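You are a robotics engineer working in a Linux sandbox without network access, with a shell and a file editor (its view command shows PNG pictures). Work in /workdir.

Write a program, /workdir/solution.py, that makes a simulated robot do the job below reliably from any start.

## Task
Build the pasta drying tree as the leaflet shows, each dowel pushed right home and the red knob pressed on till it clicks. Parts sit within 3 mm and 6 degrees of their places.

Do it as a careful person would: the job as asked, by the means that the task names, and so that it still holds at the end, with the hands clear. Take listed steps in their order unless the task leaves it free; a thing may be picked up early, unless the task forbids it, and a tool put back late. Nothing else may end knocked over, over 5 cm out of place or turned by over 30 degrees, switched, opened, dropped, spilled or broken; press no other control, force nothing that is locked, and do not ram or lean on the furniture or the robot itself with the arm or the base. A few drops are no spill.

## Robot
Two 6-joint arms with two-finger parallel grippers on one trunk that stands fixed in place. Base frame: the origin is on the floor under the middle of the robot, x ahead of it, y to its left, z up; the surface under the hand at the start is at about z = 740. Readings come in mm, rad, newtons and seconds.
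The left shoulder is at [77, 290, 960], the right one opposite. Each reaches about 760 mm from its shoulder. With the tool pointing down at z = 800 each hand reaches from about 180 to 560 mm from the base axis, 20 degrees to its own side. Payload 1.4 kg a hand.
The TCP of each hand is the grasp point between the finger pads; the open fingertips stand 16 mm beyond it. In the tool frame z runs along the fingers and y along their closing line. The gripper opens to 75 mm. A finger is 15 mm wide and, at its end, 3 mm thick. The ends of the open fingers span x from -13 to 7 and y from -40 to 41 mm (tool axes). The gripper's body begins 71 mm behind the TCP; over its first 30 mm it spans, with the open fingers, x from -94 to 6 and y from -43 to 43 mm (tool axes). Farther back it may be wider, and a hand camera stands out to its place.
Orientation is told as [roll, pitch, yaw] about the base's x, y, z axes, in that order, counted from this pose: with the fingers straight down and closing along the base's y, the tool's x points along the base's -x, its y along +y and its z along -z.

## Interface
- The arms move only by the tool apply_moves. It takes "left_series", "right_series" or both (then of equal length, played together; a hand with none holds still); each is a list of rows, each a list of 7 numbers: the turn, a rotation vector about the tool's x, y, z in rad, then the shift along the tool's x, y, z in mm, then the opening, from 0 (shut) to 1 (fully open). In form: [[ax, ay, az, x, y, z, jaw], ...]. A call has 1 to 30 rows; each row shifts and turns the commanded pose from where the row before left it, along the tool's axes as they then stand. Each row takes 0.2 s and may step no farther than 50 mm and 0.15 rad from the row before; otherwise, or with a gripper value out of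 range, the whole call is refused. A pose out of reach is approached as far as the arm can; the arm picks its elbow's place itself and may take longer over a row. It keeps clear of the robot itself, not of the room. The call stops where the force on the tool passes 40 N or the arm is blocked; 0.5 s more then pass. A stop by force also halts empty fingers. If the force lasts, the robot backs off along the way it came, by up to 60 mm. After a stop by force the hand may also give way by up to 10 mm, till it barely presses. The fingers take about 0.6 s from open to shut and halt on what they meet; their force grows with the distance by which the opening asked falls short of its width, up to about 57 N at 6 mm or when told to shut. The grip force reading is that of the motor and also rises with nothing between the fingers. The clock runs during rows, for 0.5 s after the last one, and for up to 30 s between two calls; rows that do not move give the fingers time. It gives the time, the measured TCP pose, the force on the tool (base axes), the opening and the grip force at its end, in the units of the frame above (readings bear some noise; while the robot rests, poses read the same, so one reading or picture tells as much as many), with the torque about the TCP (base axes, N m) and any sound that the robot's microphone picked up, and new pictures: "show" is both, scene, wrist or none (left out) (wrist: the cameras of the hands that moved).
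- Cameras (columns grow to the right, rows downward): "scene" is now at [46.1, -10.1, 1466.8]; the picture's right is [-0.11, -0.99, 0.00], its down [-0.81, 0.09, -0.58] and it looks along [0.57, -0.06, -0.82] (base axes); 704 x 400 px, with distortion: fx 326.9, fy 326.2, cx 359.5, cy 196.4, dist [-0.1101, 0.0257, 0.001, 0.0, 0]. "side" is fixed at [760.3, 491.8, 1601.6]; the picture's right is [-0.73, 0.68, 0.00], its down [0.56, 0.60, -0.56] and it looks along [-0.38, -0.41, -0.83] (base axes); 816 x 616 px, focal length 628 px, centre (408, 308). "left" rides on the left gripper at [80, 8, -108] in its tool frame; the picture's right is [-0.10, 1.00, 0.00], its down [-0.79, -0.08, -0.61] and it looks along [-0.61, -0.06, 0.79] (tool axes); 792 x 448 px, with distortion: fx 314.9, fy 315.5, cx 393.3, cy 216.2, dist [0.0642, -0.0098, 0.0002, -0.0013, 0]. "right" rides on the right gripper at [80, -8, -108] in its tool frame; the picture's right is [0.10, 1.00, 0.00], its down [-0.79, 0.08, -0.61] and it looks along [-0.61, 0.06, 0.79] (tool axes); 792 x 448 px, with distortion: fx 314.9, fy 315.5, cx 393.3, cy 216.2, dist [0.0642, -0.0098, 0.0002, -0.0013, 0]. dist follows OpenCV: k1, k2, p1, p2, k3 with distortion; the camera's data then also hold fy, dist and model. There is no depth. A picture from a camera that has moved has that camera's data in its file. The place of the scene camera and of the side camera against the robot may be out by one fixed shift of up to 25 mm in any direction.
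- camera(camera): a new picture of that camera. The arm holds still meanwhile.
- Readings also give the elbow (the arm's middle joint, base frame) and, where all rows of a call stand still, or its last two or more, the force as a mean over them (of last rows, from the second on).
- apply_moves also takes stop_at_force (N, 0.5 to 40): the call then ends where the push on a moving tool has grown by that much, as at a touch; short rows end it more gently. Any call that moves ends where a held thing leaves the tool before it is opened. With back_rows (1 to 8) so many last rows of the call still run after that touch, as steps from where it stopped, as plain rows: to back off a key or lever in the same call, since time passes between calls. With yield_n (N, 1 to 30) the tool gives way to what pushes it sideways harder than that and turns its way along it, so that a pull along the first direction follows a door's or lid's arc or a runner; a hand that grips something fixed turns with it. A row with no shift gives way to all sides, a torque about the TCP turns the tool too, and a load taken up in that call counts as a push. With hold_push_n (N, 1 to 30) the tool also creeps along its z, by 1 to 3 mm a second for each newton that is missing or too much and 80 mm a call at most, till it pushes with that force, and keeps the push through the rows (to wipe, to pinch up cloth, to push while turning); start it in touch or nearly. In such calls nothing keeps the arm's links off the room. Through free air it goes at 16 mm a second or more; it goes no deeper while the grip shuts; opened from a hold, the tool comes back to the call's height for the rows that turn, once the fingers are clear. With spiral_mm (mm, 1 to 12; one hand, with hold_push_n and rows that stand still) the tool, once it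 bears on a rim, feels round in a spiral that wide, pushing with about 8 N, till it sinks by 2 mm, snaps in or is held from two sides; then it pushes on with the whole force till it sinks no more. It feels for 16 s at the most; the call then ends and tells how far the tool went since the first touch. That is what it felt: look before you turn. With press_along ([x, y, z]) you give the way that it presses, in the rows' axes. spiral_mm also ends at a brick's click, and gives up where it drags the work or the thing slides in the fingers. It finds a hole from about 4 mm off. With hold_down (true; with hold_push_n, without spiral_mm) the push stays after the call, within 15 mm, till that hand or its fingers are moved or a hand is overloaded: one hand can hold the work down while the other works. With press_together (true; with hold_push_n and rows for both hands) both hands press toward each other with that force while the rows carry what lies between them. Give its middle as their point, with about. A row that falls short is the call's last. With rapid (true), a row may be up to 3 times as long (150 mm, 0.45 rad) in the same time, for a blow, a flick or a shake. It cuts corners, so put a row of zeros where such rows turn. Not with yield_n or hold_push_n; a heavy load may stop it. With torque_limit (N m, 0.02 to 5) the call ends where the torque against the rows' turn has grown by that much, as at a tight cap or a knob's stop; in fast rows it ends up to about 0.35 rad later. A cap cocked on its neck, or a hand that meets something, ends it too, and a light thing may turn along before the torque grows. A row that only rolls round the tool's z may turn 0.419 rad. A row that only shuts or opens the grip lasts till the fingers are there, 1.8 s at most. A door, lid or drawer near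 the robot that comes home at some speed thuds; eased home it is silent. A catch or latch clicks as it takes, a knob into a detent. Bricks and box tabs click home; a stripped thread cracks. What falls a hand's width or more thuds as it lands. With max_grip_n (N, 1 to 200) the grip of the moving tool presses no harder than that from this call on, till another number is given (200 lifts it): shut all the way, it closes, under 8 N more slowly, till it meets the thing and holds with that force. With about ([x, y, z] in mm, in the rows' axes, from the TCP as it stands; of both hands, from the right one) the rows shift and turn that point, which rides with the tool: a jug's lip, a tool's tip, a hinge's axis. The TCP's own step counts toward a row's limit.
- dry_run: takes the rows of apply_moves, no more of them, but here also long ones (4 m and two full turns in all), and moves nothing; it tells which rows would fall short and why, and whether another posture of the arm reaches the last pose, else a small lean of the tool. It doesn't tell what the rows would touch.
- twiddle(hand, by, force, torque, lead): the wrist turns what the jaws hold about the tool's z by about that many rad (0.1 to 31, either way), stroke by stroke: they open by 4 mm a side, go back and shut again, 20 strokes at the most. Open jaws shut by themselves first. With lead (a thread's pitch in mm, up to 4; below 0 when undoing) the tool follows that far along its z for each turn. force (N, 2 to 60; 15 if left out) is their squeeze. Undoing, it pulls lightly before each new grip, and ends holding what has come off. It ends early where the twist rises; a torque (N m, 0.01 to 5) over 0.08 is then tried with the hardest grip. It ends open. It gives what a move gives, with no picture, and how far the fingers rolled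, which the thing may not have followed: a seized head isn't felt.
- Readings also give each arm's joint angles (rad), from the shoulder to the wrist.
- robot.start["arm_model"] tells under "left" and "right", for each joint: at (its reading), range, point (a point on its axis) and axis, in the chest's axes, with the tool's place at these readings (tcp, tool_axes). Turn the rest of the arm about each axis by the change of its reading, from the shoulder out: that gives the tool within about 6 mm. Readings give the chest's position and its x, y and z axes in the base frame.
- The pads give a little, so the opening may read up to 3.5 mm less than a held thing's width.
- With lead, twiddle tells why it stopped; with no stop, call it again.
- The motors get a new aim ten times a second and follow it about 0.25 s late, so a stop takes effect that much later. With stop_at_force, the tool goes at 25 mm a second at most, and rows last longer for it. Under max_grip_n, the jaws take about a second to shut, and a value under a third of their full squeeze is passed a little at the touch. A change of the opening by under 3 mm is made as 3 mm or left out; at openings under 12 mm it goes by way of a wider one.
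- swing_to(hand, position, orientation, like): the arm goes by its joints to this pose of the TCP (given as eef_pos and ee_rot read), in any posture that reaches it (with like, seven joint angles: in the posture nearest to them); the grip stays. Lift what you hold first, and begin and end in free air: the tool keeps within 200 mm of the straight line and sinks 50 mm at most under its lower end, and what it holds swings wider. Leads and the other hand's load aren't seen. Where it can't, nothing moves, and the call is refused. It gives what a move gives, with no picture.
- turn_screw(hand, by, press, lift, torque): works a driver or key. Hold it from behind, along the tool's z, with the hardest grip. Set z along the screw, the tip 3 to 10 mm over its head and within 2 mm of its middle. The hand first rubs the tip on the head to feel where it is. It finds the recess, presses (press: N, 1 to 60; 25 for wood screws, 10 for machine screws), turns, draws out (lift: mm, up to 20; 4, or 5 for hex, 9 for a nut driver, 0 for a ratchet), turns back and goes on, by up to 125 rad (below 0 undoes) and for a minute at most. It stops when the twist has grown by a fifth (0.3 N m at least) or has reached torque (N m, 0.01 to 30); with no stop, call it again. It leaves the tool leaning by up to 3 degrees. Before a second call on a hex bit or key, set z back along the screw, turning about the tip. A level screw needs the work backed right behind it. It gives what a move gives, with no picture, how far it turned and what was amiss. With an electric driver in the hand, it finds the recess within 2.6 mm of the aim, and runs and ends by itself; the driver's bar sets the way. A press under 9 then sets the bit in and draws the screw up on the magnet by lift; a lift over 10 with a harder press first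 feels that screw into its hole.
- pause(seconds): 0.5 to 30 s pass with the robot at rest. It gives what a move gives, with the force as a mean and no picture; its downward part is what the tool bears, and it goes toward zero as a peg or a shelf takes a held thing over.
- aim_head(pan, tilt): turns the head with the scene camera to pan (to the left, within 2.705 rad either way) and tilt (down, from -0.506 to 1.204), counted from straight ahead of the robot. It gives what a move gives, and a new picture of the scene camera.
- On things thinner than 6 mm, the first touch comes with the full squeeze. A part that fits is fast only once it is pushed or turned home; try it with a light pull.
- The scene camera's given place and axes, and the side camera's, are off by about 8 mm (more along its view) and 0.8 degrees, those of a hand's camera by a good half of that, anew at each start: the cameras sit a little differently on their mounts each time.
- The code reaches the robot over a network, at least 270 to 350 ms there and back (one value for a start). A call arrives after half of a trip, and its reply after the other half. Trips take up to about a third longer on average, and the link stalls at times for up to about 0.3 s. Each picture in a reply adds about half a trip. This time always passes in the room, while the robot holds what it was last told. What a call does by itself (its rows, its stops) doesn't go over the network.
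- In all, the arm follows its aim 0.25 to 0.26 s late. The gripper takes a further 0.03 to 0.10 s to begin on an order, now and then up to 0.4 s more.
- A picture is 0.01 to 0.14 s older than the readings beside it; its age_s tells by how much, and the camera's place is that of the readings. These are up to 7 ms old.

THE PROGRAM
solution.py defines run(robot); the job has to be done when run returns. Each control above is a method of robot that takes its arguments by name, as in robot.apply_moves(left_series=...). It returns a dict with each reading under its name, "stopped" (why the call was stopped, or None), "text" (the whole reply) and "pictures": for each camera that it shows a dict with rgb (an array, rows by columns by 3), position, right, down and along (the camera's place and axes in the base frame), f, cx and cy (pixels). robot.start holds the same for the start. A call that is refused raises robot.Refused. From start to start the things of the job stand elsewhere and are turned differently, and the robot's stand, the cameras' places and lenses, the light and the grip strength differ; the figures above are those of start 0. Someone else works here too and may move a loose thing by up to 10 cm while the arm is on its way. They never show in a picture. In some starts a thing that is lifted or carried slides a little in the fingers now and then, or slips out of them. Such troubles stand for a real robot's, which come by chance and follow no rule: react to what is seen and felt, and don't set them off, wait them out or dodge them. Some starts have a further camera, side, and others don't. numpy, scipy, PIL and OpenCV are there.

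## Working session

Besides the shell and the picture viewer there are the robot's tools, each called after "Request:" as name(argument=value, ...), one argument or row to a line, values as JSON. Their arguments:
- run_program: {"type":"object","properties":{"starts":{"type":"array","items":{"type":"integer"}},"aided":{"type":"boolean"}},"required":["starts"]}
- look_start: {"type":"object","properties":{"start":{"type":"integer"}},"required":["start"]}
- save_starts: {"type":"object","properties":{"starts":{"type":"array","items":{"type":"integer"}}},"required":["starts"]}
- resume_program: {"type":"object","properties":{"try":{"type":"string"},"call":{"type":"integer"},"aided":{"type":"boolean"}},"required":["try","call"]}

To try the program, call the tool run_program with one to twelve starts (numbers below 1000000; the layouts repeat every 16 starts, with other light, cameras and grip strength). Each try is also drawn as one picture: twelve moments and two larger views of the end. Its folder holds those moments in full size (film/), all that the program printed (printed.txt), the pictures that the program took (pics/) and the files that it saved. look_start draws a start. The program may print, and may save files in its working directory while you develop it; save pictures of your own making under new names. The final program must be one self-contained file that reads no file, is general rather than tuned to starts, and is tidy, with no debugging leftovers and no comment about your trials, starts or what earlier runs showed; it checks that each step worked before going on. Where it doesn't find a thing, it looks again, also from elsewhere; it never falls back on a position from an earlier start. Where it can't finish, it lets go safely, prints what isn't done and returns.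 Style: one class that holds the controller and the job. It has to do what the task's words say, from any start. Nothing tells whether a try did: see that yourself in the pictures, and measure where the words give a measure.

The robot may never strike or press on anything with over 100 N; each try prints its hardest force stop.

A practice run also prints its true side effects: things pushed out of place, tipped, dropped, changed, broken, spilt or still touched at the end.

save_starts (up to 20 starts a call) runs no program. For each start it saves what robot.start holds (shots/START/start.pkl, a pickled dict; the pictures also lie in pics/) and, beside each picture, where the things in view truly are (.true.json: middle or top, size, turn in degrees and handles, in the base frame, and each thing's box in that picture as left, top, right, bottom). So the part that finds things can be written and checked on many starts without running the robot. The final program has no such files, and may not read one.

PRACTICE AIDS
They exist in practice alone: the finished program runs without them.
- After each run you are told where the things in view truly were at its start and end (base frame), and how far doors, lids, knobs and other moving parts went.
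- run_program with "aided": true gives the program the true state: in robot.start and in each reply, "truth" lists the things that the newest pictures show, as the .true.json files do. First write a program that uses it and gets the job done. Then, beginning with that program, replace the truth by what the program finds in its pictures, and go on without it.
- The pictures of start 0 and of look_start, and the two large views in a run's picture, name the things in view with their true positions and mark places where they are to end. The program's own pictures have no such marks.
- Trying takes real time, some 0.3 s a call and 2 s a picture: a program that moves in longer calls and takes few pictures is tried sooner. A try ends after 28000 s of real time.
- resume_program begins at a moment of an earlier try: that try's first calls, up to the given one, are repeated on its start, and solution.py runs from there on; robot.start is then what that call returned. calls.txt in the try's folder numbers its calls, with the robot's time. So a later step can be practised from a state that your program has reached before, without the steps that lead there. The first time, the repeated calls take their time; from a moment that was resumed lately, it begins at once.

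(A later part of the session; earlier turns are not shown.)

```bash
cd /workdir/dev; cat src/50* src/55*
```

```text
# ---------------------------------------------------------------------------------------------- the job

ARM_ERROR = np.diag((np.array([1.5, 1.5, 1.5, 2.0, 2.0, 3.0]) * DEGREE) ** 2)
ARM_PLAY = spread(1.8, 0.45)
READING_NOISE = spread(0.4, 0.1)
BEST_SITE = np.array([400.0, -60.0])
HEIGHTS = {'plain': BAR_HEIGHT, 'drilled': BAR_HEIGHT + PLAIN_HEIGHT, 'knob': BAR_HEIGHT + PLAIN_HEIGHT + DRILLED_HEIGHT}
SITE_RADIUS = 165.0                # round the post, the table has to be free for the base to turn
KEEP_OFF = {'plain': 175.0, 'drilled': 175.0, 'knob': 270.0}   # nearer to the site, a part is in the way or out of reach
PUSH_HEADING = 103 * DEGREE        # where a hole points while its dowel is pushed in
STRONGEST_PUSH = 33.0              # N
TRIES = 6
PUSHER, HOLDER = 'left', 'right'


class Job:
    """Sees, plans and moves. A step that fails raises RuntimeError and is tried again after a fresh look."""

    def __init__(self, robot):
        self.robot = robot
        self.values, self.parents, self.slots, self.covariance = {}, {}, {}, np.zeros((0, 0))
        self.joints, self.gap, self.force, self.bracket = {}, {}, {}, {}
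        self.lost, self.unchecked, self.table, self.site = set(KINDS), set(), None, None
        self.taken, self.seats, self.filled, self.dowel_force = {}, {}, {}, 0.0
        self.put('stand', None, frame(), spread(15, 0))
        self.put('neck', 'stand', frame(), spread(0, 0))
        self.put('scene', 'neck', frame(), spread((6, 6, 10), 0.7))
        for hand in HANDS:
            self.put(f'{hand} arm', None, np.zeros(6), ARM_ERROR)
            self.put(f'{hand} hand', f'{hand} arm', frame(), ARM_PLAY)
        self.read(robot.start)
        for hand in HANDS:
            given = view_of(hand, robot.start['pictures'][hand]).given
            self.bracket[hand] = inverse(arm_at(hand, self.joints[hand]).tool) @ given
            self.put(hand, f'{hand} hand', self.bracket[hand], spread(4, 0.35))
        self.aim = dict(self.joints)
        self.trim = {hand: np.zeros(6) for hand in HANDS}
        self.jaw = dict.fromkeys(HANDS, FULL_GAP)

    # ------------------------------------------------------------------------------------------ the filter
    # Every camera, hand and thing is a node whose value is its pose on its parent; an arm's value is the
    # error of its joint readings. The covariance covers small changes of all the values.

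    def put(self, name, parent, value, doubt):
        """Sets a node anew, forgetting what was known of it."""
        if name not in self.slots:
            self.slots[name] = slice(len(self.covariance), len(self.covariance) + 6)
            self.covariance = np.pad(self.covariance, (0, 6))
        slot = self.slots[name]
        self.covariance[slot], self.covariance[:, slot] = 0, 0
        self.covariance[slot, slot] = doubt
        self.values[name], self.parents[name] = value, parent

    def loosen(self, name, doubt):
        self.covariance[self.slots[name], self.slots[name]] += doubt

    def locate(self, name):
        """A node's pose in the base frame, and how that moves with the values."""
        if name is None:
            return frame(), np.zeros((6, len(self.covariance)))
        pose, slopes = self.locate(self.parents[name])
        if name.endswith(' arm'):
            hand = name.split()[0]
            arm = arm_at(hand, self.joints[hand] + self.values[name])
            slopes[:, self.slots[name]] = np.c_[np.cross(arm.points, arm.axes), arm.axes].T
            return arm.tool, slopes
        pose = pose @ self.values[name]
        slopes[:, self.slots[name]] = adjoint(pose)
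        return pose, slopes

    def pose(self, name):
        return self.locate(name)[0]

    def lineage(self, name):
        return [] if name is None else [name, *self.lineage(self.parents[name])]

    def things(self):
        return [name for name in KINDS if name in self.values and not self.lost.intersection(self.lineage(name))]

    def load(self, hand):
        return [name for name in self.things() if f'{hand} hand' in self.lineage(name)]

    def hang(self, name, parent):
        """Makes a node ride on another parent from now on."""
        (pose, slopes), (base, base_slopes) = self.locate(name), self.locate(parent)
        change = np.eye(len(self.covariance))
        change[self.slots[name]] = adjoint(inverse(pose)) @ (slopes - base_slopes)
        self.covariance = change @ self.covariance @ change.T
        self.values[name], self.parents[name] = twist(twist_of(inverse(base) @ pose)), parent

    def uproot(self, name, parent):
        """Hangs one of several joined parts on another parent, and the rest of them on that part."""
        chain = [node for node in self.lineage(name) if node in KINDS]
        for node, below in zip(chain, [parent] + chain):
            self.hang(node, below)

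    def relabel(self, name, twin):
        """Takes a symmetric thing to lie turned by one of its twins."""
        change = np.eye(len(self.covariance))
        change[self.slots[name], self.slots[name]] = adjoint(inverse(twin))
        self.covariance = change @ self.covariance @ change.T
        self.values[name] = self.values[name] @ twin

    def stepped(self, values, step):
        return {name: value + step[self.slots[name]] if value.ndim == 1 else value @ twist(step[self.slots[name]])
                for name, value in values.items()}

    def pin(self, name, base, place, shifts, degrees):
        """Tells the filter that a node lies at place on base, within these doubts along the node's own axes."""
        (pose, slopes), (base_pose, base_slopes) = self.locate(name), self.locate(base)
        slopes = adjoint(inverse(pose)) @ (slopes - base_slopes)
        gain = self.covariance @ slopes.T @ np.linalg.inv(slopes @ self.covariance @ slopes.T + spread(shifts, degrees))
        self.values = self.stepped(self.values, gain @ twist_of(inverse(pose) @ base_pose @ place))
        self.covariance = self.covariance - gain @ slopes @ self.covariance

    def read(self, reply):
        for hand in HANDS:
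            axes = Rotation.from_euler('xyz', reply[f'{hand}_ee_rot']).as_matrix()
            self.note_posture(hand, frame(reply[f'{hand}_eef_pos'], axes) @ hand_down())
            self.gap[hand], self.force[hand] = reply[f'{hand}_finger_gap'], np.array(reply[f'{hand}_wrist_force'])

    def note_posture(self, hand, tool):
        """Takes a reading of the tool's pose; the farther the arm has gone, the less is known of its play."""
        joints = joints_at(hand, tool)
        way = length(joints - self.joints.get(hand, joints))
        self.joints[hand] = joints
        if way > 1e-3:
            name, kept = f'{hand} hand', np.exp(-way / 0.8)
            self.values[name] = twist(kept * twist_of(self.values[name]))
            self.covariance[self.slots[name]] *= kept
            self.covariance[:, self.slots[name]] *= kept
            self.loosen(name, (1 - kept ** 2) * ARM_PLAY + READING_NOISE * min(1.0, way / 0.01))

    # ------------------------------------------------------------------------------------------ seeing

    def photo(self, camera):
        view = view_of(camera, self.robot.camera(camera=camera)['pictures'][camera])
        if camera == 'scene':
            self.values['neck'] = view.given
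        return view

    def blockers(self, camera, eye=None):
        """All that may stand in a camera's way, by name: solids, their pose in the camera's frame, and a margin."""
        back = inverse(self.pose(camera) if eye is None else eye)
        found = {name: (KINDS[name].fine.solids, back @ self.pose(name), 0.8) for name in self.things()}
        for hand in HANDS:
            if hand == camera:
                found[f'{hand} hand'] = (gripper_solids(self.gap[hand])[2:], inverse(self.values[hand]), 1.0)
            else:
                found[f'{hand} hand'] = (gripper_solids(self.gap[hand]), back @ self.pose(f'{hand} hand'), 3.0)
                for k, link in enumerate(arm_at(hand, self.joints[hand]).links[1:3]):
                    found[f'{hand} link {k}'] = (LINK_SOLIDS, back @ link, 0.0)
        return found

    def lay(self, sights, root, anew):
        """Lays each sight's edges into its picture; anew also works out which of them show."""
        blockers = {camera: self.blockers(camera) for camera in {s.view.camera for s in sights}} if anew else None
        for sight in sights:
            (eye, eye_slopes), (pose, slopes) = self.locate(sight.view.camera), self.locate(sight.name)
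            pose = inverse(eye) @ pose
            if anew:
                others = [b for name, b in blockers[sight.view.camera].items() if name != sight.name]
                sight.picks, sight.rim = outline(sight.view, sight.model, pose, others)
            sight.line = trace(sight.view, sight.model, pose, sight.picks)
            sight.modes = adjoint(inverse(eye)) @ (slopes - eye_slopes) @ root
        return [sight for sight in sights if len(sight.picks)]

    def hunt(self, sights):
        """A coarse search along the filter's main doubts for the step that best lays the silhouettes on wood."""
        stride = max(1, sum(sight.rim.sum() for sight in sights) // 200)
        rims = [(s, np.flatnonzero(s.rim)[::stride]) for s in sights if s.rim.any()]
        moves = [s.line.slopes[picks].reshape(-1, 6) @ s.modes for s, picks in rims]
        if not moves:
            return 0.0
        _, sizes, modes = np.linalg.svd(np.vstack(moves) / np.sqrt(sum(map(len, moves)) / 2), full_matrices=False)
        modes = modes[sizes > 1.0][:8].T
        if not modes.size:
            return 0.0
        random, mean, root = np.random.default_rng(0), np.zeros(modes.shape[1]), 1.3 * np.eye(modes.shape[1])
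        for gap, count in ((5, 5000), (4, 2000), (3, 1000), (2.5, 800), (2, 600), (1.5, 600)):
            tries = mean + random.standard_normal((count, len(mean))) @ root.T
            scores = -0.3 * np.sum(tries ** 2, 1)
            for (sight, picks), move in zip(rims, moves):
                pixels = sight.line.pixels[picks] + (tries @ (move @ modes).T).reshape(count, -1, 2)
                reach = gap * sight.line.normals[picks] * (0.5 if sight.view.camera == 'scene' else 1)
                scores += contrast(sight.view.tone, pixels - reach, pixels + reach).sum(1)
            best, weights = tries[np.argsort(-scores)[:30]], np.linspace(1, 0.1, 30) ** 2
            mean = np.average(best, 0, weights)
            root = np.linalg.cholesky(1.5 * np.atleast_2d(np.cov(best.T, aweights=weights)) + 0.03 * root @ root.T)
        return modes @ best[:5].mean(0)

    def settle(self, sights, prior, root, total, widths):
        """Draws the edges home from a first guess, trusting ever narrower bands of pixels round them."""
        for number, width in enumerate(widths):
            self.values = self.stepped(prior, root @ total)
            shown = self.lay(sights, root, number == 0)
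            for sight in shown:
                sight.width = max(0.5, width * (0.6 if sight.view.camera == 'scene' else 1))
                sight.offsets, sight.trust = edges_near(sight.view, sight.line, max(4, round(2 * sight.width)))
                sight.slopes = np.einsum('nij,ni->nj', sight.line.slopes, sight.line.normals)
                sight.density = np.clip(np.r_[length(np.diff(sight.line.pixels, axis=0)), 3] / 3, 0.2, 1)
            step = np.zeros(len(total))
            for _ in range(3):
                information, pull, score = np.eye(len(total)), -total, 0.0
                for sight in shown:
                    weights, offsets = self.match(sight, sight.slopes @ (sight.modes @ step))
                    information = information + sight.modes.T @ (sight.slopes.T * weights @ sight.slopes) @ sight.modes
                    pull = pull + sight.modes.T @ (sight.slopes.T @ (weights * offsets))
                    score += weights.sum()
                step = np.linalg.solve(information, pull)
            total = total + step
        return Box(total=total, information=information, score=score - 0.5 * total @ total)

    def fit(self, sights):
        """Updates the filter with the edges of these sights, and notes on each which of them were found."""
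        sizes, axes = np.linalg.eigh(self.covariance)
        root = axes[:, sizes > 1e-12] * np.sqrt(sizes[sizes > 1e-12])
        prior, still = self.values, np.zeros(root.shape[1])
        guesses = [still, still + self.hunt(self.lay(sights, root, True))]
        best = max((self.settle(sights, prior, root, guess, (4, 3, 2, 1.4, 1)) for guess in guesses), key=lambda fit: fit.score)
        best = self.settle(sights, prior, root, best.total, (1, 0.7, 0.5, 0.5))
        self.values = self.stepped(prior, root @ best.total)
        self.covariance = root @ np.linalg.solve(best.information, root.T)

    @staticmethod
    def match(sight, expected):
        """Picks for each sample the edge that agrees best with the offset expected; gives weights and offsets."""
        agreement = sight.trust / (1 + ((sight.offsets - expected[:, None]) / (1.5 * sight.width)) ** 2) ** 2
        best = (np.arange(len(expected)), np.argmax(agreement, 1))
        sight.hits = (np.abs(sight.offsets[best] - expected) < np.clip(1.4 * sight.line.scale, 1.2, 3.5)) & (sight.trust[best] > 0.15)
        return agreement[best] * sight.density / max(1.0, sight.width) ** 2, sight.offsets[best]

    def support(self, name, sights):
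        """The share of a thing's edges that was found, for that way of moving it in which the share is least."""
        found = expected = np.linalg.inv(spread(2.0, 3.0))
        for sight in sights:
            slopes = sight.slopes @ adjoint(inverse(self.pose(sight.view.camera)) @ self.pose(name) @ frame(KINDS[name].middle))
            weights = sight.density * np.where(sight.rim, 1, 0.3)
            found, expected = found + slopes.T * (weights * sight.hits) @ slopes, expected + slopes.T * weights @ slopes
        return np.linalg.eigvals(np.linalg.solve(expected, found)).real.min()

    def see(self, views, names=None):
        """Fits the things to the pictures. Gives, for each thing that should show, whether it is where it was thought."""
        names = [name for name in self.things() if KINDS[name].tracked] if names is None else names
        sights = [Box(view=view, name=name, model=KINDS[name].fine) for view in views for name in names
                  if in_picture(view, carry(inverse(self.pose(view.camera)) @ self.pose(name), KINDS[name].balls[:, :3]), -40).any()]
        before, seen = (self.values, self.covariance), {}
        while sights:
            for in_own_hand in (True, False):
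                group = [sight for sight in sights if (sight.name in self.load(sight.view.camera)) == in_own_hand]
                if group:
                    self.fit(group)
            for name in {sight.name for sight in sights}:
                own = [sight for sight in sights if sight.name == name and len(sight.picks)]
                if sum(sight.density.sum() for sight in own) > 8:
                    seen[name] = self.support(name, own) > 0.3
            if all(seen.get(sight.name, True) for sight in sights):
                break
            self.values, self.covariance = before
            sights = [sight for sight in sights if seen.get(sight.name, False)]
        return seen

    def look(self, *cameras):
        return self.see([self.photo(camera) for camera in cameras])

    def find_mount(self, hand, views):
        """Finds where a hand's camera sits, from the edges of the open fingers."""
        model, mount = finger_marks(self.gap[hand]), self.bracket[hand]
        moves = np.column_stack(mesh(*[np.arange(-12, 12.1, 1.5)] * 3))
        scores = 0
        for view in views:
            normals = trace(view, model, inverse(mount), slice(None)).normals
            pixels = project(view, carry(inverse(mount), model.points - moves[:, None]))
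            image = np.log(view.image + 15)
            profile = np.array([sample(image, pixels + step * normals) for step in range(-3, 4)])
            scores = scores + np.minimum(length(profile[2:] - profile[:-2]).max(0), 0.25).mean(1)
        self.put(hand, f'{hand} hand', frame(moves[np.argmax(scores)]) @ mount, spread(1.5, 0.35))
        self.fit([Box(view=view, name=f'{hand} hand', model=model) for view in views])
        self.loosen(hand, spread(0.3, 0.1))

    def find_turn(self, name, views):
        """Finds how a standing post is turned, from its tenon or its holes."""
        thing, angles = KINDS[name], np.arange(0, 360 if len(KINDS[name].pits) else 180, 4) * DEGREE
        scores = np.zeros(len(angles))
        for view in views:
            blockers = [blocker for other, blocker in self.blockers(view.camera).items() if other != name]
            for k, pose in enumerate(inverse(self.pose(view.camera)) @ self.pose(name) @ spin(Z, angles)):
                picks, _ = outline(view, thing.fine, pose, blockers)
                if len(picks):
                    offsets, trust = edges_near(view, trace(view, thing.fine, pose, picks), 2)
                    scores[k] += np.mean((trust / (1 + offsets ** 2)).max(1)) + 0.1 * darkness(view, thing, pose, blockers)
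        self.values[name] = self.values[name] @ spin(Z, angles[np.argmax(scores)])
        self.loosen(name, spread(0, (0, 0, 3)))

    # ------------------------------------------------------------------------------------------ finding things

    def find_table(self, view):
        """Finds the table top by its colour, and the leaflet as the large grey patch that stands on it."""
        x, y = np.meshgrid(np.arange(100, 1100, 10.0), np.arange(-900, 900, 10.0), indexing='ij')
        cells = np.stack([x, y, np.full(x.shape, TABLE)], -1)
        points = carry(inverse(self.pose('scene')), cells)
        colour = np.log(sample(cv2.blur(view.image, (3, 3)), project(view, points)) + 5)
        hue = colour - colour.mean(-1, keepdims=True)
        usual = np.median(hue[(x > 300) & (x < 600) & (y > -400) & (y < 200)], 0)
        alike = length(hue - usual) < max(0.08, 0.55 * length(usual))
        self.table = ConvexHull(cells[largest_blob(alike & in_picture(view, points), 3)][:, :2]).equations
        patch = cells[largest_blob(~alike & (hue[..., 0] - hue[..., 2] < 0.35) & (self.inside_table(cells) > 0) & (x > 400), 3)]
        if len(patch) > 60:
            angles = np.arange(-45, 46, 2) * DEGREE
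            depths = patch[:, :2] @ np.array([np.cos(angles), np.sin(angles)])
            fronts = depths < np.percentile(depths, 2, axis=0) + 15
            best = np.argmax(fronts.sum(0))
            self.spot('leaflet', frame(patch[fronts[:, best]].mean(0)) @ spin(Z, angles[best]) @ shift(x=-10), view)

    def inside_table(self, points):
        """How far points lie inside the table's edge."""
        return -(points[..., :2] @ self.table[:, :2].T + self.table[:, 2]).max(-1)

    def search(self, view, tone, thing, stances):
        """Tries a thing all over the table in each of the stances: gives poses and scores, the best first."""
        eye = self.pose(view.camera)
        x, y = np.meshgrid(np.arange(100, 1000, thing.pitch), np.arange(-850, 850, thing.pitch))
        cells = np.stack([x, y, np.full(x.shape, TABLE)], -1)
        found = [(np.zeros((0, 4, 4)), np.zeros(0))]
        for stance, turns in stances:
            middle = carry(stance, thing.middle)
            points = carry(inverse(eye), cells + middle[2] * Z)
            pixels = project(view, points)
            red, green, blue = np.moveaxis(np.log(sample(cv2.blur(view.image, (3, 3)), pixels) + 5), -1, 0)
            likely = red - green > 0.55 if thing is KNOB else red - blue > 0.2
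            spots = cells[likely & np.isfinite(sample(tone, pixels)) & in_picture(view, points) & (self.inside_table(cells) > -15)]
            if len(spots):
                found.append(scan(view, eye, tone, thing, spin(Z, turns * DEGREE) @ shift(*-middle[:2]) @ stance, spots))
        poses, scores = (np.concatenate(part) for part in zip(*found))
        order = np.argsort(-scores)
        return poses[order], scores[order]

    def spot(self, name, pose, view, flat=True):
        """Enters a thing at a pose that was measured in a picture, so that it shares that camera's error."""
        thing, eye = KINDS[name], self.pose(view.camera)
        upright = np.abs(pose[2, :3]) > 0.7
        doubt = spread(8, np.where(upright, 12 if name in POSTS else 3, 20))
        ray = unit(carry(inverse(pose), eye[:3, 3]) - thing.middle)
        doubt[:3, :3] += np.outer(ray, ray) * 300 ** 2
        self.put(name, view.camera, inverse(eye) @ pose, doubt)
        self.hang(name, None)
        self.pin(name, None, self.pose(name), np.where(upright, 0.2 if flat else 12, 1e3), np.where(upright, 1e3, 0.1 if flat else 6))
        self.lost.discard(name)
        self.unchecked.add(name)

    def jog(self, name, shift_doubt, turn_doubt):
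        """Allows for a thing's having slid on the table."""
        upright = np.abs(self.pose(name)[2, :3]) > 0.7
        self.loosen(name, spread(shift_doubt * ~upright, turn_doubt * upright))

    def rattle(self):
        """Allows for the posts' having moved within the play of their joints."""
        for name in POSTS:
            base = JOINS[name].base
            if self.parents[name] == base or self.parents[base] == name:
                self.loosen(name if self.parents[name] == base else base, spread(0.8, (0.5, 0.5, 1.2)))
                self.pin(name, base, self.seats[name], 0.35, (0.9, 0.9, 3.0))

    def loose(self):
        return [name for name in self.things() if self.parents[name] is None and KINDS[name].tracked]

    def pick_out(self, view):
        """Looks in one picture for all the parts that are lost."""
        eye, tone, found = self.pose(view.camera), view.tone.copy(), {}
        for name in self.things():
            if KINDS[name].tracked:
                blank(view, eye, tone, KINDS[name], self.pose(name))
        for name in ('foot', 'cross', 'drilled', 'plain', 'knob'):
            if name in self.lost and not (name != 'foot' and 'foot' in self.lost and self.parents.get('cross') == 'foot'):
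                poses, scores = self.search(view, tone, KINDS[name], STANCES[name])
                if len(scores) and scores[0] > 0.5:
                    found[name] = poses[0]
                    blank(view, eye, tone, KINDS[name], poses[0])
        if 'foot' in found and 'cross' in found:
            bars = (found['foot'] @ spin(Z, np.pi / 2), found['cross'])
            nearby = shift(*mesh((-4, 0, 4), (-8, -4, 0, 4, 8)))
            holes = [max(darkness(view, CROSS, pose) for pose in inverse(eye) @ bar @ nearby) for bar in bars]
            if holes[0] > holes[1]:
                found['cross'], found['foot'] = bars[0], bars[1] @ spin(Z, np.pi / 2)
        elif 'foot' in found and self.parents.get('cross') == 'foot':
            turn = heading(found['foot'][:3, 0]) - heading(self.pose('foot')[:3, 0])
            found['foot'] = found['foot'] @ spin(Z, wrapped(turn, np.pi / 2) - turn)
        for name, pose in found.items():
            self.spot(name, pose, view)
        if 'foot' not in self.lost:
            found.update(self.pick_out_dowels(view, tone))
        for name in found:
            self.doubt(self.see([view], [name]), [name])
            self.jog(name, 1.5, 0.5)
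        if 'rack' in self.lost and not self.lost.intersection(DOWELS):
            middles = np.array([carry(self.pose(name), DOWEL.middle) for name in DOWELS])
            self.spot('rack', shift(*middles.mean(0)[:2], TABLE) @ spin(Z, heading(self.pose(DOWELS[0])[:3, 2])), view)

    def pick_out_dowels(self, view, tone):
        """Enters the lost dowels that a picture shows, on their rest or wherever they have fallen."""
        missing, found = [name for name in DOWELS if name in self.lost], {}
        if not missing:
            return found
        poses, scores = self.search(view, tone, DOWEL, ON_RACK)
        poses = poses[scores > 0.45]
        while missing and len(poses):
            name = missing.pop(0)
            found[name], middle, flat = poses[0], carry(poses[0], DOWEL.middle), True
            if 'rack' not in self.lost:
                on_rack = inverse(self.pose('rack')) @ poses[0]
                flat = abs(on_rack[0, 2]) > 0.99 and np.all(np.abs(carry(on_rack, DOWEL.middle)[:2]) < (40, 160))
            ray = middle - self.pose(view.camera)[:3, 3]
            self.spot(name, frame(ray * (0 if flat else (5 - RACK_HEIGHT) / ray[2])) @ poses[0], view, flat)
            apart = np.abs(carry(inverse(poses[0]), carry(poses, DOWEL.middle)) - DOWEL.middle)
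            poses = poses[(apart[:, 1] > 25) | (apart[:, 2] > 150)]
        return found

    def doubt(self, seen, names):
        """Gives up those of the named things that were not where they should have shown."""
        self.lost.update(name for name in names if not seen.get(name, True))
```

```bash
cd /workdir/dev; cat src/60* src/70* src/75*
```

```text
    # ------------------------------------------------------------------------------------------ room to move

    def posture(self, hand, poses):
        """The joint readings at which the hand truly has these poses."""
        return joints_at(hand, poses @ inverse(self.values[f'{hand} hand'])) - self.values[f'{hand} arm']

    def layout(self, *but):
        """The poses of all things but the named ones and what rides on them."""
        return {name: self.pose(name) for name in self.things() if not set(but).intersection(self.lineage(name))}

    def cargo(self, name):
        """The balls that fill a thing and all that rides on it, in the frame of that thing or hand."""
        back = inverse(self.pose(name))
        return np.vstack([np.zeros((0, 4))] + [place_balls(back @ self.pose(other), KINDS[other].balls)
                                               for other in self.things() if name in self.lineage(other)])

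    def body(self, hand, joints, gap, cargo):
        """The balls that fill an arm in these postures: those of the fingers and their load, and all the others."""
        arm = arm_at(hand, joints + self.values[f'{hand} arm'])
        tool = arm.tool @ self.values[f'{hand} hand']
        return (place_balls(tool, np.vstack([finger_balls(gap), cargo])),
                np.concatenate([place_balls(tool, HAND_BALLS), link_balls(arm)], -2))

    def balls(self, hand):
        """The room that an arm claims from the other one."""
        ends, rest = self.body(hand, self.joints[hand], self.gap[hand], self.cargo(f'{hand} hand'))
        return np.vstack([ends, rest + (0, 0, 0, ARM_GUARD)])

    def room(self, hand, joints, gap, layout, cargo=np.zeros((0, 4)), touch=(), other=None):
        """How far an arm keeps from everything in each posture. The fingers may touch the things named in touch."""
        ends, rest = self.body(hand, joints, gap, cargo)
        whole = np.concatenate([ends, rest], -2)
        gaps = [(whole[..., 2] - whole[..., 3]).min(-1) - TABLE, gap_to_box(whole, *ROBOT_PLATE), gap_to_box(whole, *ROBOT_MAST)]
        gaps.append(gap_to_box(whole[..., :-len(LINK_BALLS), :], frame(SHOULDER[hand]), ARM_FOOT))
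        for name, pose in layout.items():
            gaps += [gap_to_box(rest if name in touch else whole, pose @ centre, half) for centre, half in KINDS[name].boxes]
        if other is not None:
            gaps.append(gap_to_balls(whole, other))
        return np.where(leeway(joints) < 0, -50, np.min(gaps, 0))

    def route(self, hand, goal, margin=22.0):
        """Postures that lead from the present one to goal, clear of everything; none if no way is found."""
        start = np.clip(self.joints[hand], JOINT_LOW + 1e-3, JOINT_HIGH - 1e-3)
        setting = dict(gap=max(self.gap[hand], self.jaw[hand]), layout=self.layout(f'{hand} hand'),
                       cargo=self.cargo(f'{hand} hand'), other=self.balls(OTHER[hand]))
        ends = np.array([start, goal])
        end_room = self.room(hand, ends, **setting)

        def travel(a, b):
            return length((a - b) * JOINT_LEVER)

        def clear(a, b):
            way = np.linspace(a, b, int(travel(a, b) / 12) + 2)
            needed = np.minimum(margin, (end_room - 1 + 0.08 * travel(way[:, None], ends)).min(1))
            return np.all(self.room(hand, way, **setting) >= needed)

        if clear(start, goal):
            return [goal]
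        random = np.random.default_rng(1)
        vias = start + random.uniform(-0.1, 1.1, (900, 1)) * (goal - start) + random.normal(0, 0.35, (900, 6)) * random.uniform(0.3, 1.5, (900, 1))
        vias = vias[self.room(hand, vias, **setting) > margin + 5]
        vias = vias[np.argsort(travel(vias, start) + travel(vias, goal))[:150]]
        out, back = [], []
        for via in vias:
            leaves, arrives = clear(start, via), clear(via, goal)
            if leaves and arrives:
                return [via, goal]
            out += [via] * bool(leaves)
            back += [via] * bool(arrives)
        pairs = sorted(((a, b) for a in out for b in back), key=lambda p: travel(start, p[0]) + travel(*p) + travel(p[1], goal))
        for a, b in pairs[:200]:
            if clear(a, b):
                return [a, b, goal]
        return self.route(hand, goal, margin / 2) if margin > 10 else []

    # ------------------------------------------------------------------------------------------ moving

    def send(self, ways):
        """Leads the hands' aims through these postures, a row each, and lets them come to rest. Gives the reply."""
        count = max(map(len, ways.values())) + 1
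        ways = {hand: np.vstack([self.aim[hand], way, np.repeat(way[-1:], count - len(way), 0)]) for hand, way in ways.items()}
        for first in range(0, count, 30):
            parts, series = {hand: way[first:first + 31] for hand, way in ways.items()}, {}
            for hand, part in parts.items():
                tools = arm_at(hand, part).tool
                steps = [twist_of(step).tolist() for step in inverse(tools[:-1]) @ tools[1:]]
                series[f'{hand}_series'] = [[*step[3:], *step[:3], self.jaw[hand] / FULL_GAP] for step in steps]
            reply = self.robot.apply_moves(**series)
            self.read(reply)
            short = re.search(r'out of reach.*?row (\d+)', reply['text'])
            for hand, part in parts.items():
                row = int(short[1]) if short else len(part) + 1
                self.aim[hand] = self.joints[hand] if reply['stopped'] else part[min(row, len(part)) - 1:row + 1].mean(0)
            if reply['stopped'] or short:
                raise RuntimeError(reply['stopped'] or 'the robot cut a move short')
        return reply

    def paced(self, hand, way, stride):
        """Picks rows from a dense way: easing in and out, and stride mm long at the most."""
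        way = np.vstack([self.aim[hand], way])
        tools = arm_at(hand, way).tool
        steps = inverse(tools[:-1]) @ tools[1:]
        turns = Rotation.from_matrix(steps[:, :3, :3]).magnitude()
        along = np.r_[0, np.cumsum(np.maximum(length(steps[:, :3, 3]), 300 * turns) + 1e-6)]
        shares = np.linspace(0, 1, int(1.5 * along[-1] / stride) + 2)[1:]
        return np.column_stack([np.interp(along[-1] * shares ** 2 * (3 - 2 * shares), along, column) for column in way.T])

    def aims(self, hand, way):
        """The aims under which the soft, rubbing joints follow a way of postures."""
        lead = np.clip((way - np.vstack([self.joints[hand], way[:-1]])) * len(way) / 1e-3, -1, 1)
        return way + self.trim[hand] + JOINT_FRICTION * lead

    def travel(self, hand, goal):
        """Goes to a posture, round whatever is in the way."""
        corners = [self.joints[hand], *self.route(hand, goal)]
        if len(corners) < 2:
            raise RuntimeError(f'the {hand} arm finds no free way')
        for start, end in zip(corners, corners[1:]):
            self.send({hand: self.paced(hand, self.aims(hand, np.linspace(start, end, 30)[1:]), 38)})

    def slide(self, hand, pose, stride=15.0):
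        """Goes straight to a pose."""
        way = self.posture(hand, glide(self.pose(f'{hand} hand'), pose, np.linspace(0, 1, 13)[1:]))
        if leeway(way).min() < -0.04:
            raise RuntimeError(f'the {hand} arm does not reach')
        self.send({hand: self.paced(hand, self.aims(hand, way), stride)})

    def nudge(self, hand, pose, tolerance=0.7):
        """Goes straight to a pose in free air, and trims the aim until the readings agree."""
        goal = self.posture(hand, pose)
        self.slide(hand, pose)
        for _ in range(3):
            miss = twist_of(inverse(arm_at(hand, goal).tool) @ arm_at(hand, self.joints[hand]).tool)
            if length(miss * (1, 1, 1, 120, 120, 120)) < tolerance:
                break
            self.trim[hand] = self.trim[hand] + 0.7 * np.clip(goal - self.joints[hand], -0.03, 0.03)
            self.send({hand: self.aims(hand, goal[None])})

    def advance(self, hand, way):
        """Shifts a hand's aim along a vector at an even pace, so that what the joints bear stays the same."""
        shares = np.linspace(0, 1, int(length(way) / 3) + 2)
        postures = self.posture(hand, frame(np.outer(shares, way)) @ self.pose(f'{hand} hand'))
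        self.send({hand: self.aim[hand] + postures[1:] - postures[0]})

    def lead(self, hand, joints, point, force):
        """By how much the joints' aims must lead these postures for the hand to push with this force at this point."""
        arm = arm_at(hand, joints + self.values[f'{hand} arm'])
        return np.cross(arm.axes, point - arm.points) @ force / JOINT_STIFFNESS

    def lean(self, postures, point, forces):
        """Makes hands push from these postures with these forces; they get there in step, and bend a little."""
        aims = {hand: joints + self.trim[hand] + self.lead(hand, joints, point, forces[hand]) for hand, joints in postures.items()}
        ways = {hand: length((aim - self.aim[hand]) * JOINT_LEVER) for hand, aim in aims.items()}
        for hand, way in ways.items():
            self.loosen(f'{hand} hand', spread(0.03 * way, 0.01 * way))
        if max(ways.values(), default=0) > 1:
            self.send({hand: np.linspace(self.aim[hand], aim, 3 + int(max(ways.values()) / 8))[1:] for hand, aim in aims.items()})

    def relax(self):
        """Lets the hands stop pushing where they are."""
        busy = [hand for hand in HANDS if hand in self.taken or np.abs(self.aim[hand] - self.joints[hand]).max() > 0.03]
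        self.lean({hand: self.joints[hand] for hand in busy}, np.zeros(3), dict.fromkeys(busy, np.zeros(3)))

    def set_jaws(self, hand, gap):
        self.jaw[hand] = gap
        self.send({hand: self.aim[hand][None]})

    def park(self, hand):
        goal = joints_at(hand, PARK[hand])
        if length(goal - self.joints[hand]) > 0.1:
            self.travel(hand, goal)

    def watch(self, hand, point, distance, pitch, through=(), drop=0.0):
        """Brings a hand's camera to where it has a free view of a point, and leaves the other arm room to sink by drop."""
        bearing = heading(point - SHOULDER[hand])
        yaws, pitches, ranges = mesh(np.arange(-75, 76, 15) * DEGREE, np.arange(0, 76, 12.5) * DEGREE, distance * np.array([1, 1.2, 1.5, 1.9]))
        sight = self.values[hand][:3, 3] + np.outer(ranges, (-np.sin(0.35), 0, np.cos(0.35)))
        poses = frame(point) @ hand_down(pitches, bearing + yaws) @ frame(-sight)
        joints = self.posture(hand, poses)
        other = np.vstack([self.balls(OTHER[hand]) + (0, 0, -share * drop, 10) for share in (0, 1)])
        room = self.room(hand, joints, self.gap[hand], self.layout(f'{hand} hand'), other=other)
        costs = strain(joints) + 2 * (pitches - pitch) ** 2 + 2 * (ranges / distance - 1) + np.clip(35 - room, 0, None) / 15
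        for k in [k for k in np.argsort(costs) if room[k] > 15][:60]:
            eye = poses[k] @ self.values[hand]
            before = carry(inverse(eye), point) * (1 - 32 / ranges[k])
            if any(hidden(carry(inverse(pose), before[None]), inverse(pose)[:3, 3], solids, 8)[0]
                   for name, (solids, pose, _) in self.blockers(hand, eye).items() if name not in (f'{hand} hand', *through)):
                continue
            if self.route(hand, joints[k]):
                self.travel(hand, joints[k])
                return True
        return False

    # ------------------------------------------------------------------------------------------ getting ready

    def get_ready(self):
        """Parks the hands, measures where their cameras sit, and finds the table."""
        for hand in HANDS:
            views = [view_of(hand, self.robot.start['pictures'][hand])]
            self.travel(hand, joints_at(hand, shift(z=20) @ glide(self.pose(f'{hand} hand'), PARK[hand], [0.5])[0]))
            views.append(self.photo(hand))
            self.park(hand)
            self.find_mount(hand, views + [self.photo(hand)])
        self.find_table(self.overview(0.0))
        self.survey()

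    def overview(self, pan):
        view = view_of('scene', self.robot.aim_head(pan=pan, tilt=1.0)['pictures']['scene'])
        self.values['neck'] = view.given
        return view

    def survey(self):
        """Parks the free hands, and looks over the table till every part is found."""
        for hand in HANDS:
            if hand not in self.taken:
                self.park(hand)
        for pan in (0.0, -0.35, 0.35):
            view = self.overview(pan)
            self.doubt(self.see([view]), self.loose())
            self.pick_out(view)
            if not any(KINDS[name].tracked for name in self.lost):
                break
        if pan:
            self.overview(0.0)

    def glance(self):
        """Looks whether a loose part has been moved meanwhile, and if so, where to."""
        self.doubt(self.see([self.photo('scene')]), self.loose())
        if any(KINDS[name].tracked for name in self.lost):
            self.survey()

    def inspect(self, name, hands=None):
        """Takes a close look at a thing with a hand's camera."""
        middle = carry(self.pose(name), KINDS[name].middle)
        for hand in hands or sorted(HANDS, key=lambda hand: length(middle - SHOULDER[hand])):
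            if self.load(hand):
                continue
            if length(self.pose(f'{OTHER[hand]} hand')[:3, 3] - middle) < 350 and not self.load(OTHER[hand]):
                self.park(OTHER[hand])
            if self.watch(hand, middle + (0, 0, 0.5 * KINDS[name].middle[2]), 240, 0.45, [name]):
                view = self.photo(hand)
                self.jog(name, 4, 2)
                seen = self.see([view])
                if name in POSTS and seen.get(name):
                    self.find_turn(name, [view])
                    seen = self.see([view], [name])
                if seen.get(name):
                    self.unchecked.discard(name)
                    return
        self.lost.add(name)
        raise RuntimeError(f'the {KINDS[name].label} is not where it was')

    def make_sure(self, name):
        """Sees to it that the place of a thing is known from close by."""
        if name not in self.things():
            self.survey()
        if name not in self.things():
            raise RuntimeError(f'the {KINDS[name].label} is nowhere to be seen')
        if name in self.unchecked:
            self.inspect(name)

    def confirm(self, names, *cameras):
        """Looks, and gives up the step unless the named things are where they were thought to be."""
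        views = [self.photo(camera) for camera in cameras]
        seen = self.see(views)
        slid = [name for name in names if not seen.get(name, True)]
        if slid:
            for name in slid:
                if self.parents[name] is None:
                    self.jog(name, 10, 6)
                else:
                    self.loosen(name, spread(6, 7))
            seen = self.see(views)
        for name in slid:
            if not seen.get(name, False):
                if self.parents[name] is None:
                    self.lost.add(name)
                self.unchecked.add(name)
                raise RuntimeError(f'the {KINDS[name].label} is not where it was')

    # ------------------------------------------------------------------------------------------ planning

    def ease(self, hand, holds, opening, layout, away, touch=()):
        """The cost of each of these poses for a hand that comes along its fingers, and can go by the vector away."""
        joints = self.posture(hand, np.array([holds, holds @ shift(z=-STAND_OFF), frame(away) @ holds]))
        costs, reached = np.full(holds.shape[:-2], np.inf), leeway(joints).min(0) > 0.02
        if reached.any():
            room = self.room(hand, joints[:2, reached], opening, layout, touch=touch).min(0)
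            costs[reached] = np.where(room > 1, strain(joints[:, reached]).mean(0) + np.clip(10 - room, 0, None) / 10, np.inf)
        return costs

    def plan(self, name, goals, costs=0.0, away=LIFT * Z, hands=HANDS, grips=None, pose=None):
        """The best hand and grip for taking a thing to one of the goals, or None. costs are added by goal and grip."""
        grips, twins, plans = grips or GRIPS[name], KINDS[name].twins, []
        pose = self.pose(name) if pose is None else pose
        for hand in hands:
            taking = self.ease(hand, (pose @ twins)[:, None] @ grips.poses, grips.opening, {**self.layout(), name: pose}, LIFT * Z, [name])
            if np.isfinite(taking).any():
                putting = costs + self.ease(hand, goals[:, None] @ grips.poses, grips.opening, self.layout(name), away)
                totals = grips.costs + taking.min(0) + putting.min(0)
                best = np.argmin(totals)
                plans.append(Box(hand=hand, grip=grips.poses[best], width=grips.widths[best], opening=grips.opening, cost=totals[best],
                                 twin=twins[np.argmin(taking[:, best])], goal=np.argmin(putting[:, best])))
        return min((plan for plan in plans if np.isfinite(plan.cost)), key=lambda plan: plan.cost, default=None)

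    def clearance(self, balls, layout):
        """How far sets of balls keep from the things of a layout and from the table's edge."""
        gaps = [gap_to_box(balls, pose @ centre, half) for name, pose in layout.items() for centre, half in KINDS[name].boxes]
        return np.min(gaps + [(self.inside_table(balls) - balls[..., 3]).min(-1) + 20, gap_to_box(balls, *ROBOT_PLATE)], 0)

    def free_places(self, name):
        """Poses in which a thing can rest off the building site, the handiest first."""
        x, y, turns = mesh(np.arange(230, 560, 30), np.arange(-500, 301, 30), np.arange(0, 360, 30) * DEGREE)
        stance = STANCES[name][0][0]
        poses = shift(x, y, TABLE) @ spin(Z, turns) @ shift(*-carry(stance, KINDS[name].middle)[:2]) @ stance
        balls = place_balls(poses, KINDS[name].balls)
        room = self.clearance(balls, self.layout(name))
        free = (room > 30) & ((length(balls[..., :2] - self.site) - balls[..., 3]).min(-1) > KEEP_OFF.get(name, SITE_RADIUS) + 10)
        shoulder = SHOULDER[PUSHER if name in DOWELS else HOLDER]
        costs = (np.abs(length(np.c_[x, y] - shoulder[:2]) - 330) / 60 + np.clip(80 - room, 0, None) / 20
                 + length(np.c_[x, y] - self.pose(name)[:2, 3]) / 300)
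        return poses[[k for k in np.argsort(costs, kind='stable') if free[k]]]

    # ------------------------------------------------------------------------------------------ carrying

    def take_hold(self, name, plan):
        """Closes a hand on a thing, looking at it on the way in."""
        hand, other = plan.hand, OTHER[plan.hand]
        if other not in self.taken:
            self.park(other)
        self.relabel(name, plan.twin)
        self.jaw[hand] = plan.opening
        self.travel(hand, self.posture(hand, self.pose(name) @ plan.grip @ shift(z=-STAND_OFF)))
        self.confirm([name], hand)
        self.slide(hand, self.pose(name) @ plan.grip @ shift(z=-22))
        self.confirm([name], hand)
        self.nudge(hand, self.pose(name) @ plan.grip, 1.2)
        self.taken[hand] = Box(name=name, plan=plan, origin=self.pose(name))
        self.set_jaws(hand, 0.0)
        if not self.holds(hand):
            self.let_go(hand)
            self.unchecked.add(name)
            raise RuntimeError(f'the fingers missed the {KINDS[name].label}')

    def holds(self, hand):
        width = self.taken[hand].plan.width
        return width - 5 < self.gap[hand] < width + 3

    def check_load(self, hand, *cameras):
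        """Makes sure that a thing is still in the fingers, and measures how it lies in them."""
        name = self.taken[hand].name
        if not self.holds(hand):
            raise RuntimeError(f'the {KINDS[name].label} has slipped out')
        self.loosen(name, spread(1.5, 1.5))
        self.confirm([name], *cameras)

    def pick_up(self, name, plan):
        self.take_hold(name, plan)
        self.hang(name, f'{plan.hand} hand')
        self.nudge(plan.hand, shift(z=LIFT) @ self.pose(f'{plan.hand} hand'), 5.0)
        self.check_load(plan.hand, plan.hand)

    def let_go(self, hand):
        """Opens the fingers and draws them back."""
        self.set_jaws(hand, self.taken.pop(hand).plan.opening)
        self.slide(hand, self.pose(f'{hand} hand') @ shift(z=-STAND_OFF), 20)
        self.trim[hand] = np.zeros(6)

    def holding(self, hand, pose):
        """The pose of a hand at which the thing that it holds has this pose."""
        return pose @ inverse(self.values[self.taken[hand].name])

    def ground(self, name, pose):
        """Tells the filter that a thing now rests on the table, as high and as level as at this pose."""
        self.uproot(name, None)
        self.loosen(name, spread(2, 2))
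        upright = np.abs(pose[2, :3]) > 0.7
        self.pin(name, None, pose, np.where(upright, 0.05, 1e3), np.where(upright, 1e3, 0.03))

    def set_down(self, hand, pose):
        name = self.taken[hand].name
        self.travel(hand, self.posture(hand, self.holding(hand, shift(z=LIFT) @ pose)))
        self.check_load(hand, hand)
        self.nudge(hand, self.holding(hand, shift(z=6) @ pose), 1.5)
        self.slide(hand, self.holding(hand, shift(z=-3) @ pose), 5)
        self.ground(name, pose)
        self.let_go(hand)
        self.confirm([name], hand)

    def put_aside(self, name, onward=lambda pose: True):
        """Moves a thing to a free place, if possible to one from which onward finds a plan."""
        self.make_sure(name)
        places = self.free_places(name)[:240]
        for first in range(0, len(places), 12):
            goals = places[first:first + 12]
            goals = goals[[bool(onward(pose=goal)) for goal in goals]]
            plan = self.plan(name, goals) if len(goals) else None
            if plan:
                break
        else:
            goals = places
            plan = self.plan(name, goals) if len(goals) else None
        if plan is None:
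            return self.tow(name)
        self.pick_up(name, plan)
        self.set_down(plan.hand, goals[plan.goal])

    def tow(self, name):
        """Draws a thing that no hand can grip nearer, with the fingertips on its top."""
        pose, (centre, half), tries = self.pose(name), KINDS[name].boxes[0], []
        axis = np.eye(3)[np.argmax(half)]
        alongs, pitches, yaws = mesh(np.linspace(-1, 1, 9) * (half.max() - 15), np.arange(20, 76, 5) * DEGREE, np.arange(-15, 16, 15) * DEGREE)
        points = carry(pose @ centre, np.outer(alongs, axis)) + np.abs(pose[2, :3]) @ half * Z
        for hand in HANDS:
            reach = points - SHOULDER[hand]
            pulls = -130 * unit(reach * (1, 1, 0))
            starts = frame(points) @ hand_down(pitches, heading(reach) + yaws) @ shift(-3, 0, -17)
            joints = self.posture(hand, np.array([shift(z=25) @ starts, starts, frame(pulls / 2) @ starts, frame(pulls) @ starts]))
            room = self.room(hand, joints, 0.0, self.layout(name), KINDS[name].balls[:0]).min(0)
            costs = np.where(room > 0, strain(joints).mean(0) + pitches + np.clip(25 - room, 0, None) / 10, np.inf)
            best = np.argmin(costs)
            tries.append((costs[best], hand, inverse(pose) @ starts[best], pulls[best]))
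        cost, hand, touch, pull = min(tries, key=lambda entry: entry[0])
        if not np.isfinite(cost):
            raise RuntimeError(f'no hand reaches the {KINDS[name].label}')
        self.park(OTHER[hand])
        self.jaw[hand] = 0.0
        self.travel(hand, self.posture(hand, shift(z=25) @ pose @ touch))
        self.confirm([name], hand)
        start = self.pose(name) @ touch
        self.nudge(hand, shift(z=5) @ start, 2.0)
        self.lost.add(name)
        way = frame(np.outer(np.r_[0, 0, np.linspace(0, 1, 18)], pull)) @ start
        postures, force = self.posture(hand, way), 4.0 * unit(pull) - 6.0 * Z
        leads = np.array([self.lead(hand, joints, pose[:3, 3], force) for joints, pose in zip(postures, way)])
        self.lean({hand: postures[0]}, start[:3, 3], {hand: -6.0 * Z})
        self.send({hand: postures + self.trim[hand] + leads})
        self.relax()
        self.slide(hand, shift(z=LIFT) @ self.pose(f'{hand} hand'))
        self.set_jaws(hand, FULL_GAP)

    def fetch(self, name, goals, **options):
        """Picks a thing up with a grip that suits one of the goals; if need be it is first laid down more handily."""
        for _ in range(5):
            self.make_sure(name)
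            plan = self.plan(name, goals, **options)
            if plan:
                self.pick_up(name, plan)
                return plan
            self.put_aside(name, partial(self.plan, name, goals, **options))
        raise RuntimeError(f'there is no grip on the {KINDS[name].label}')
```

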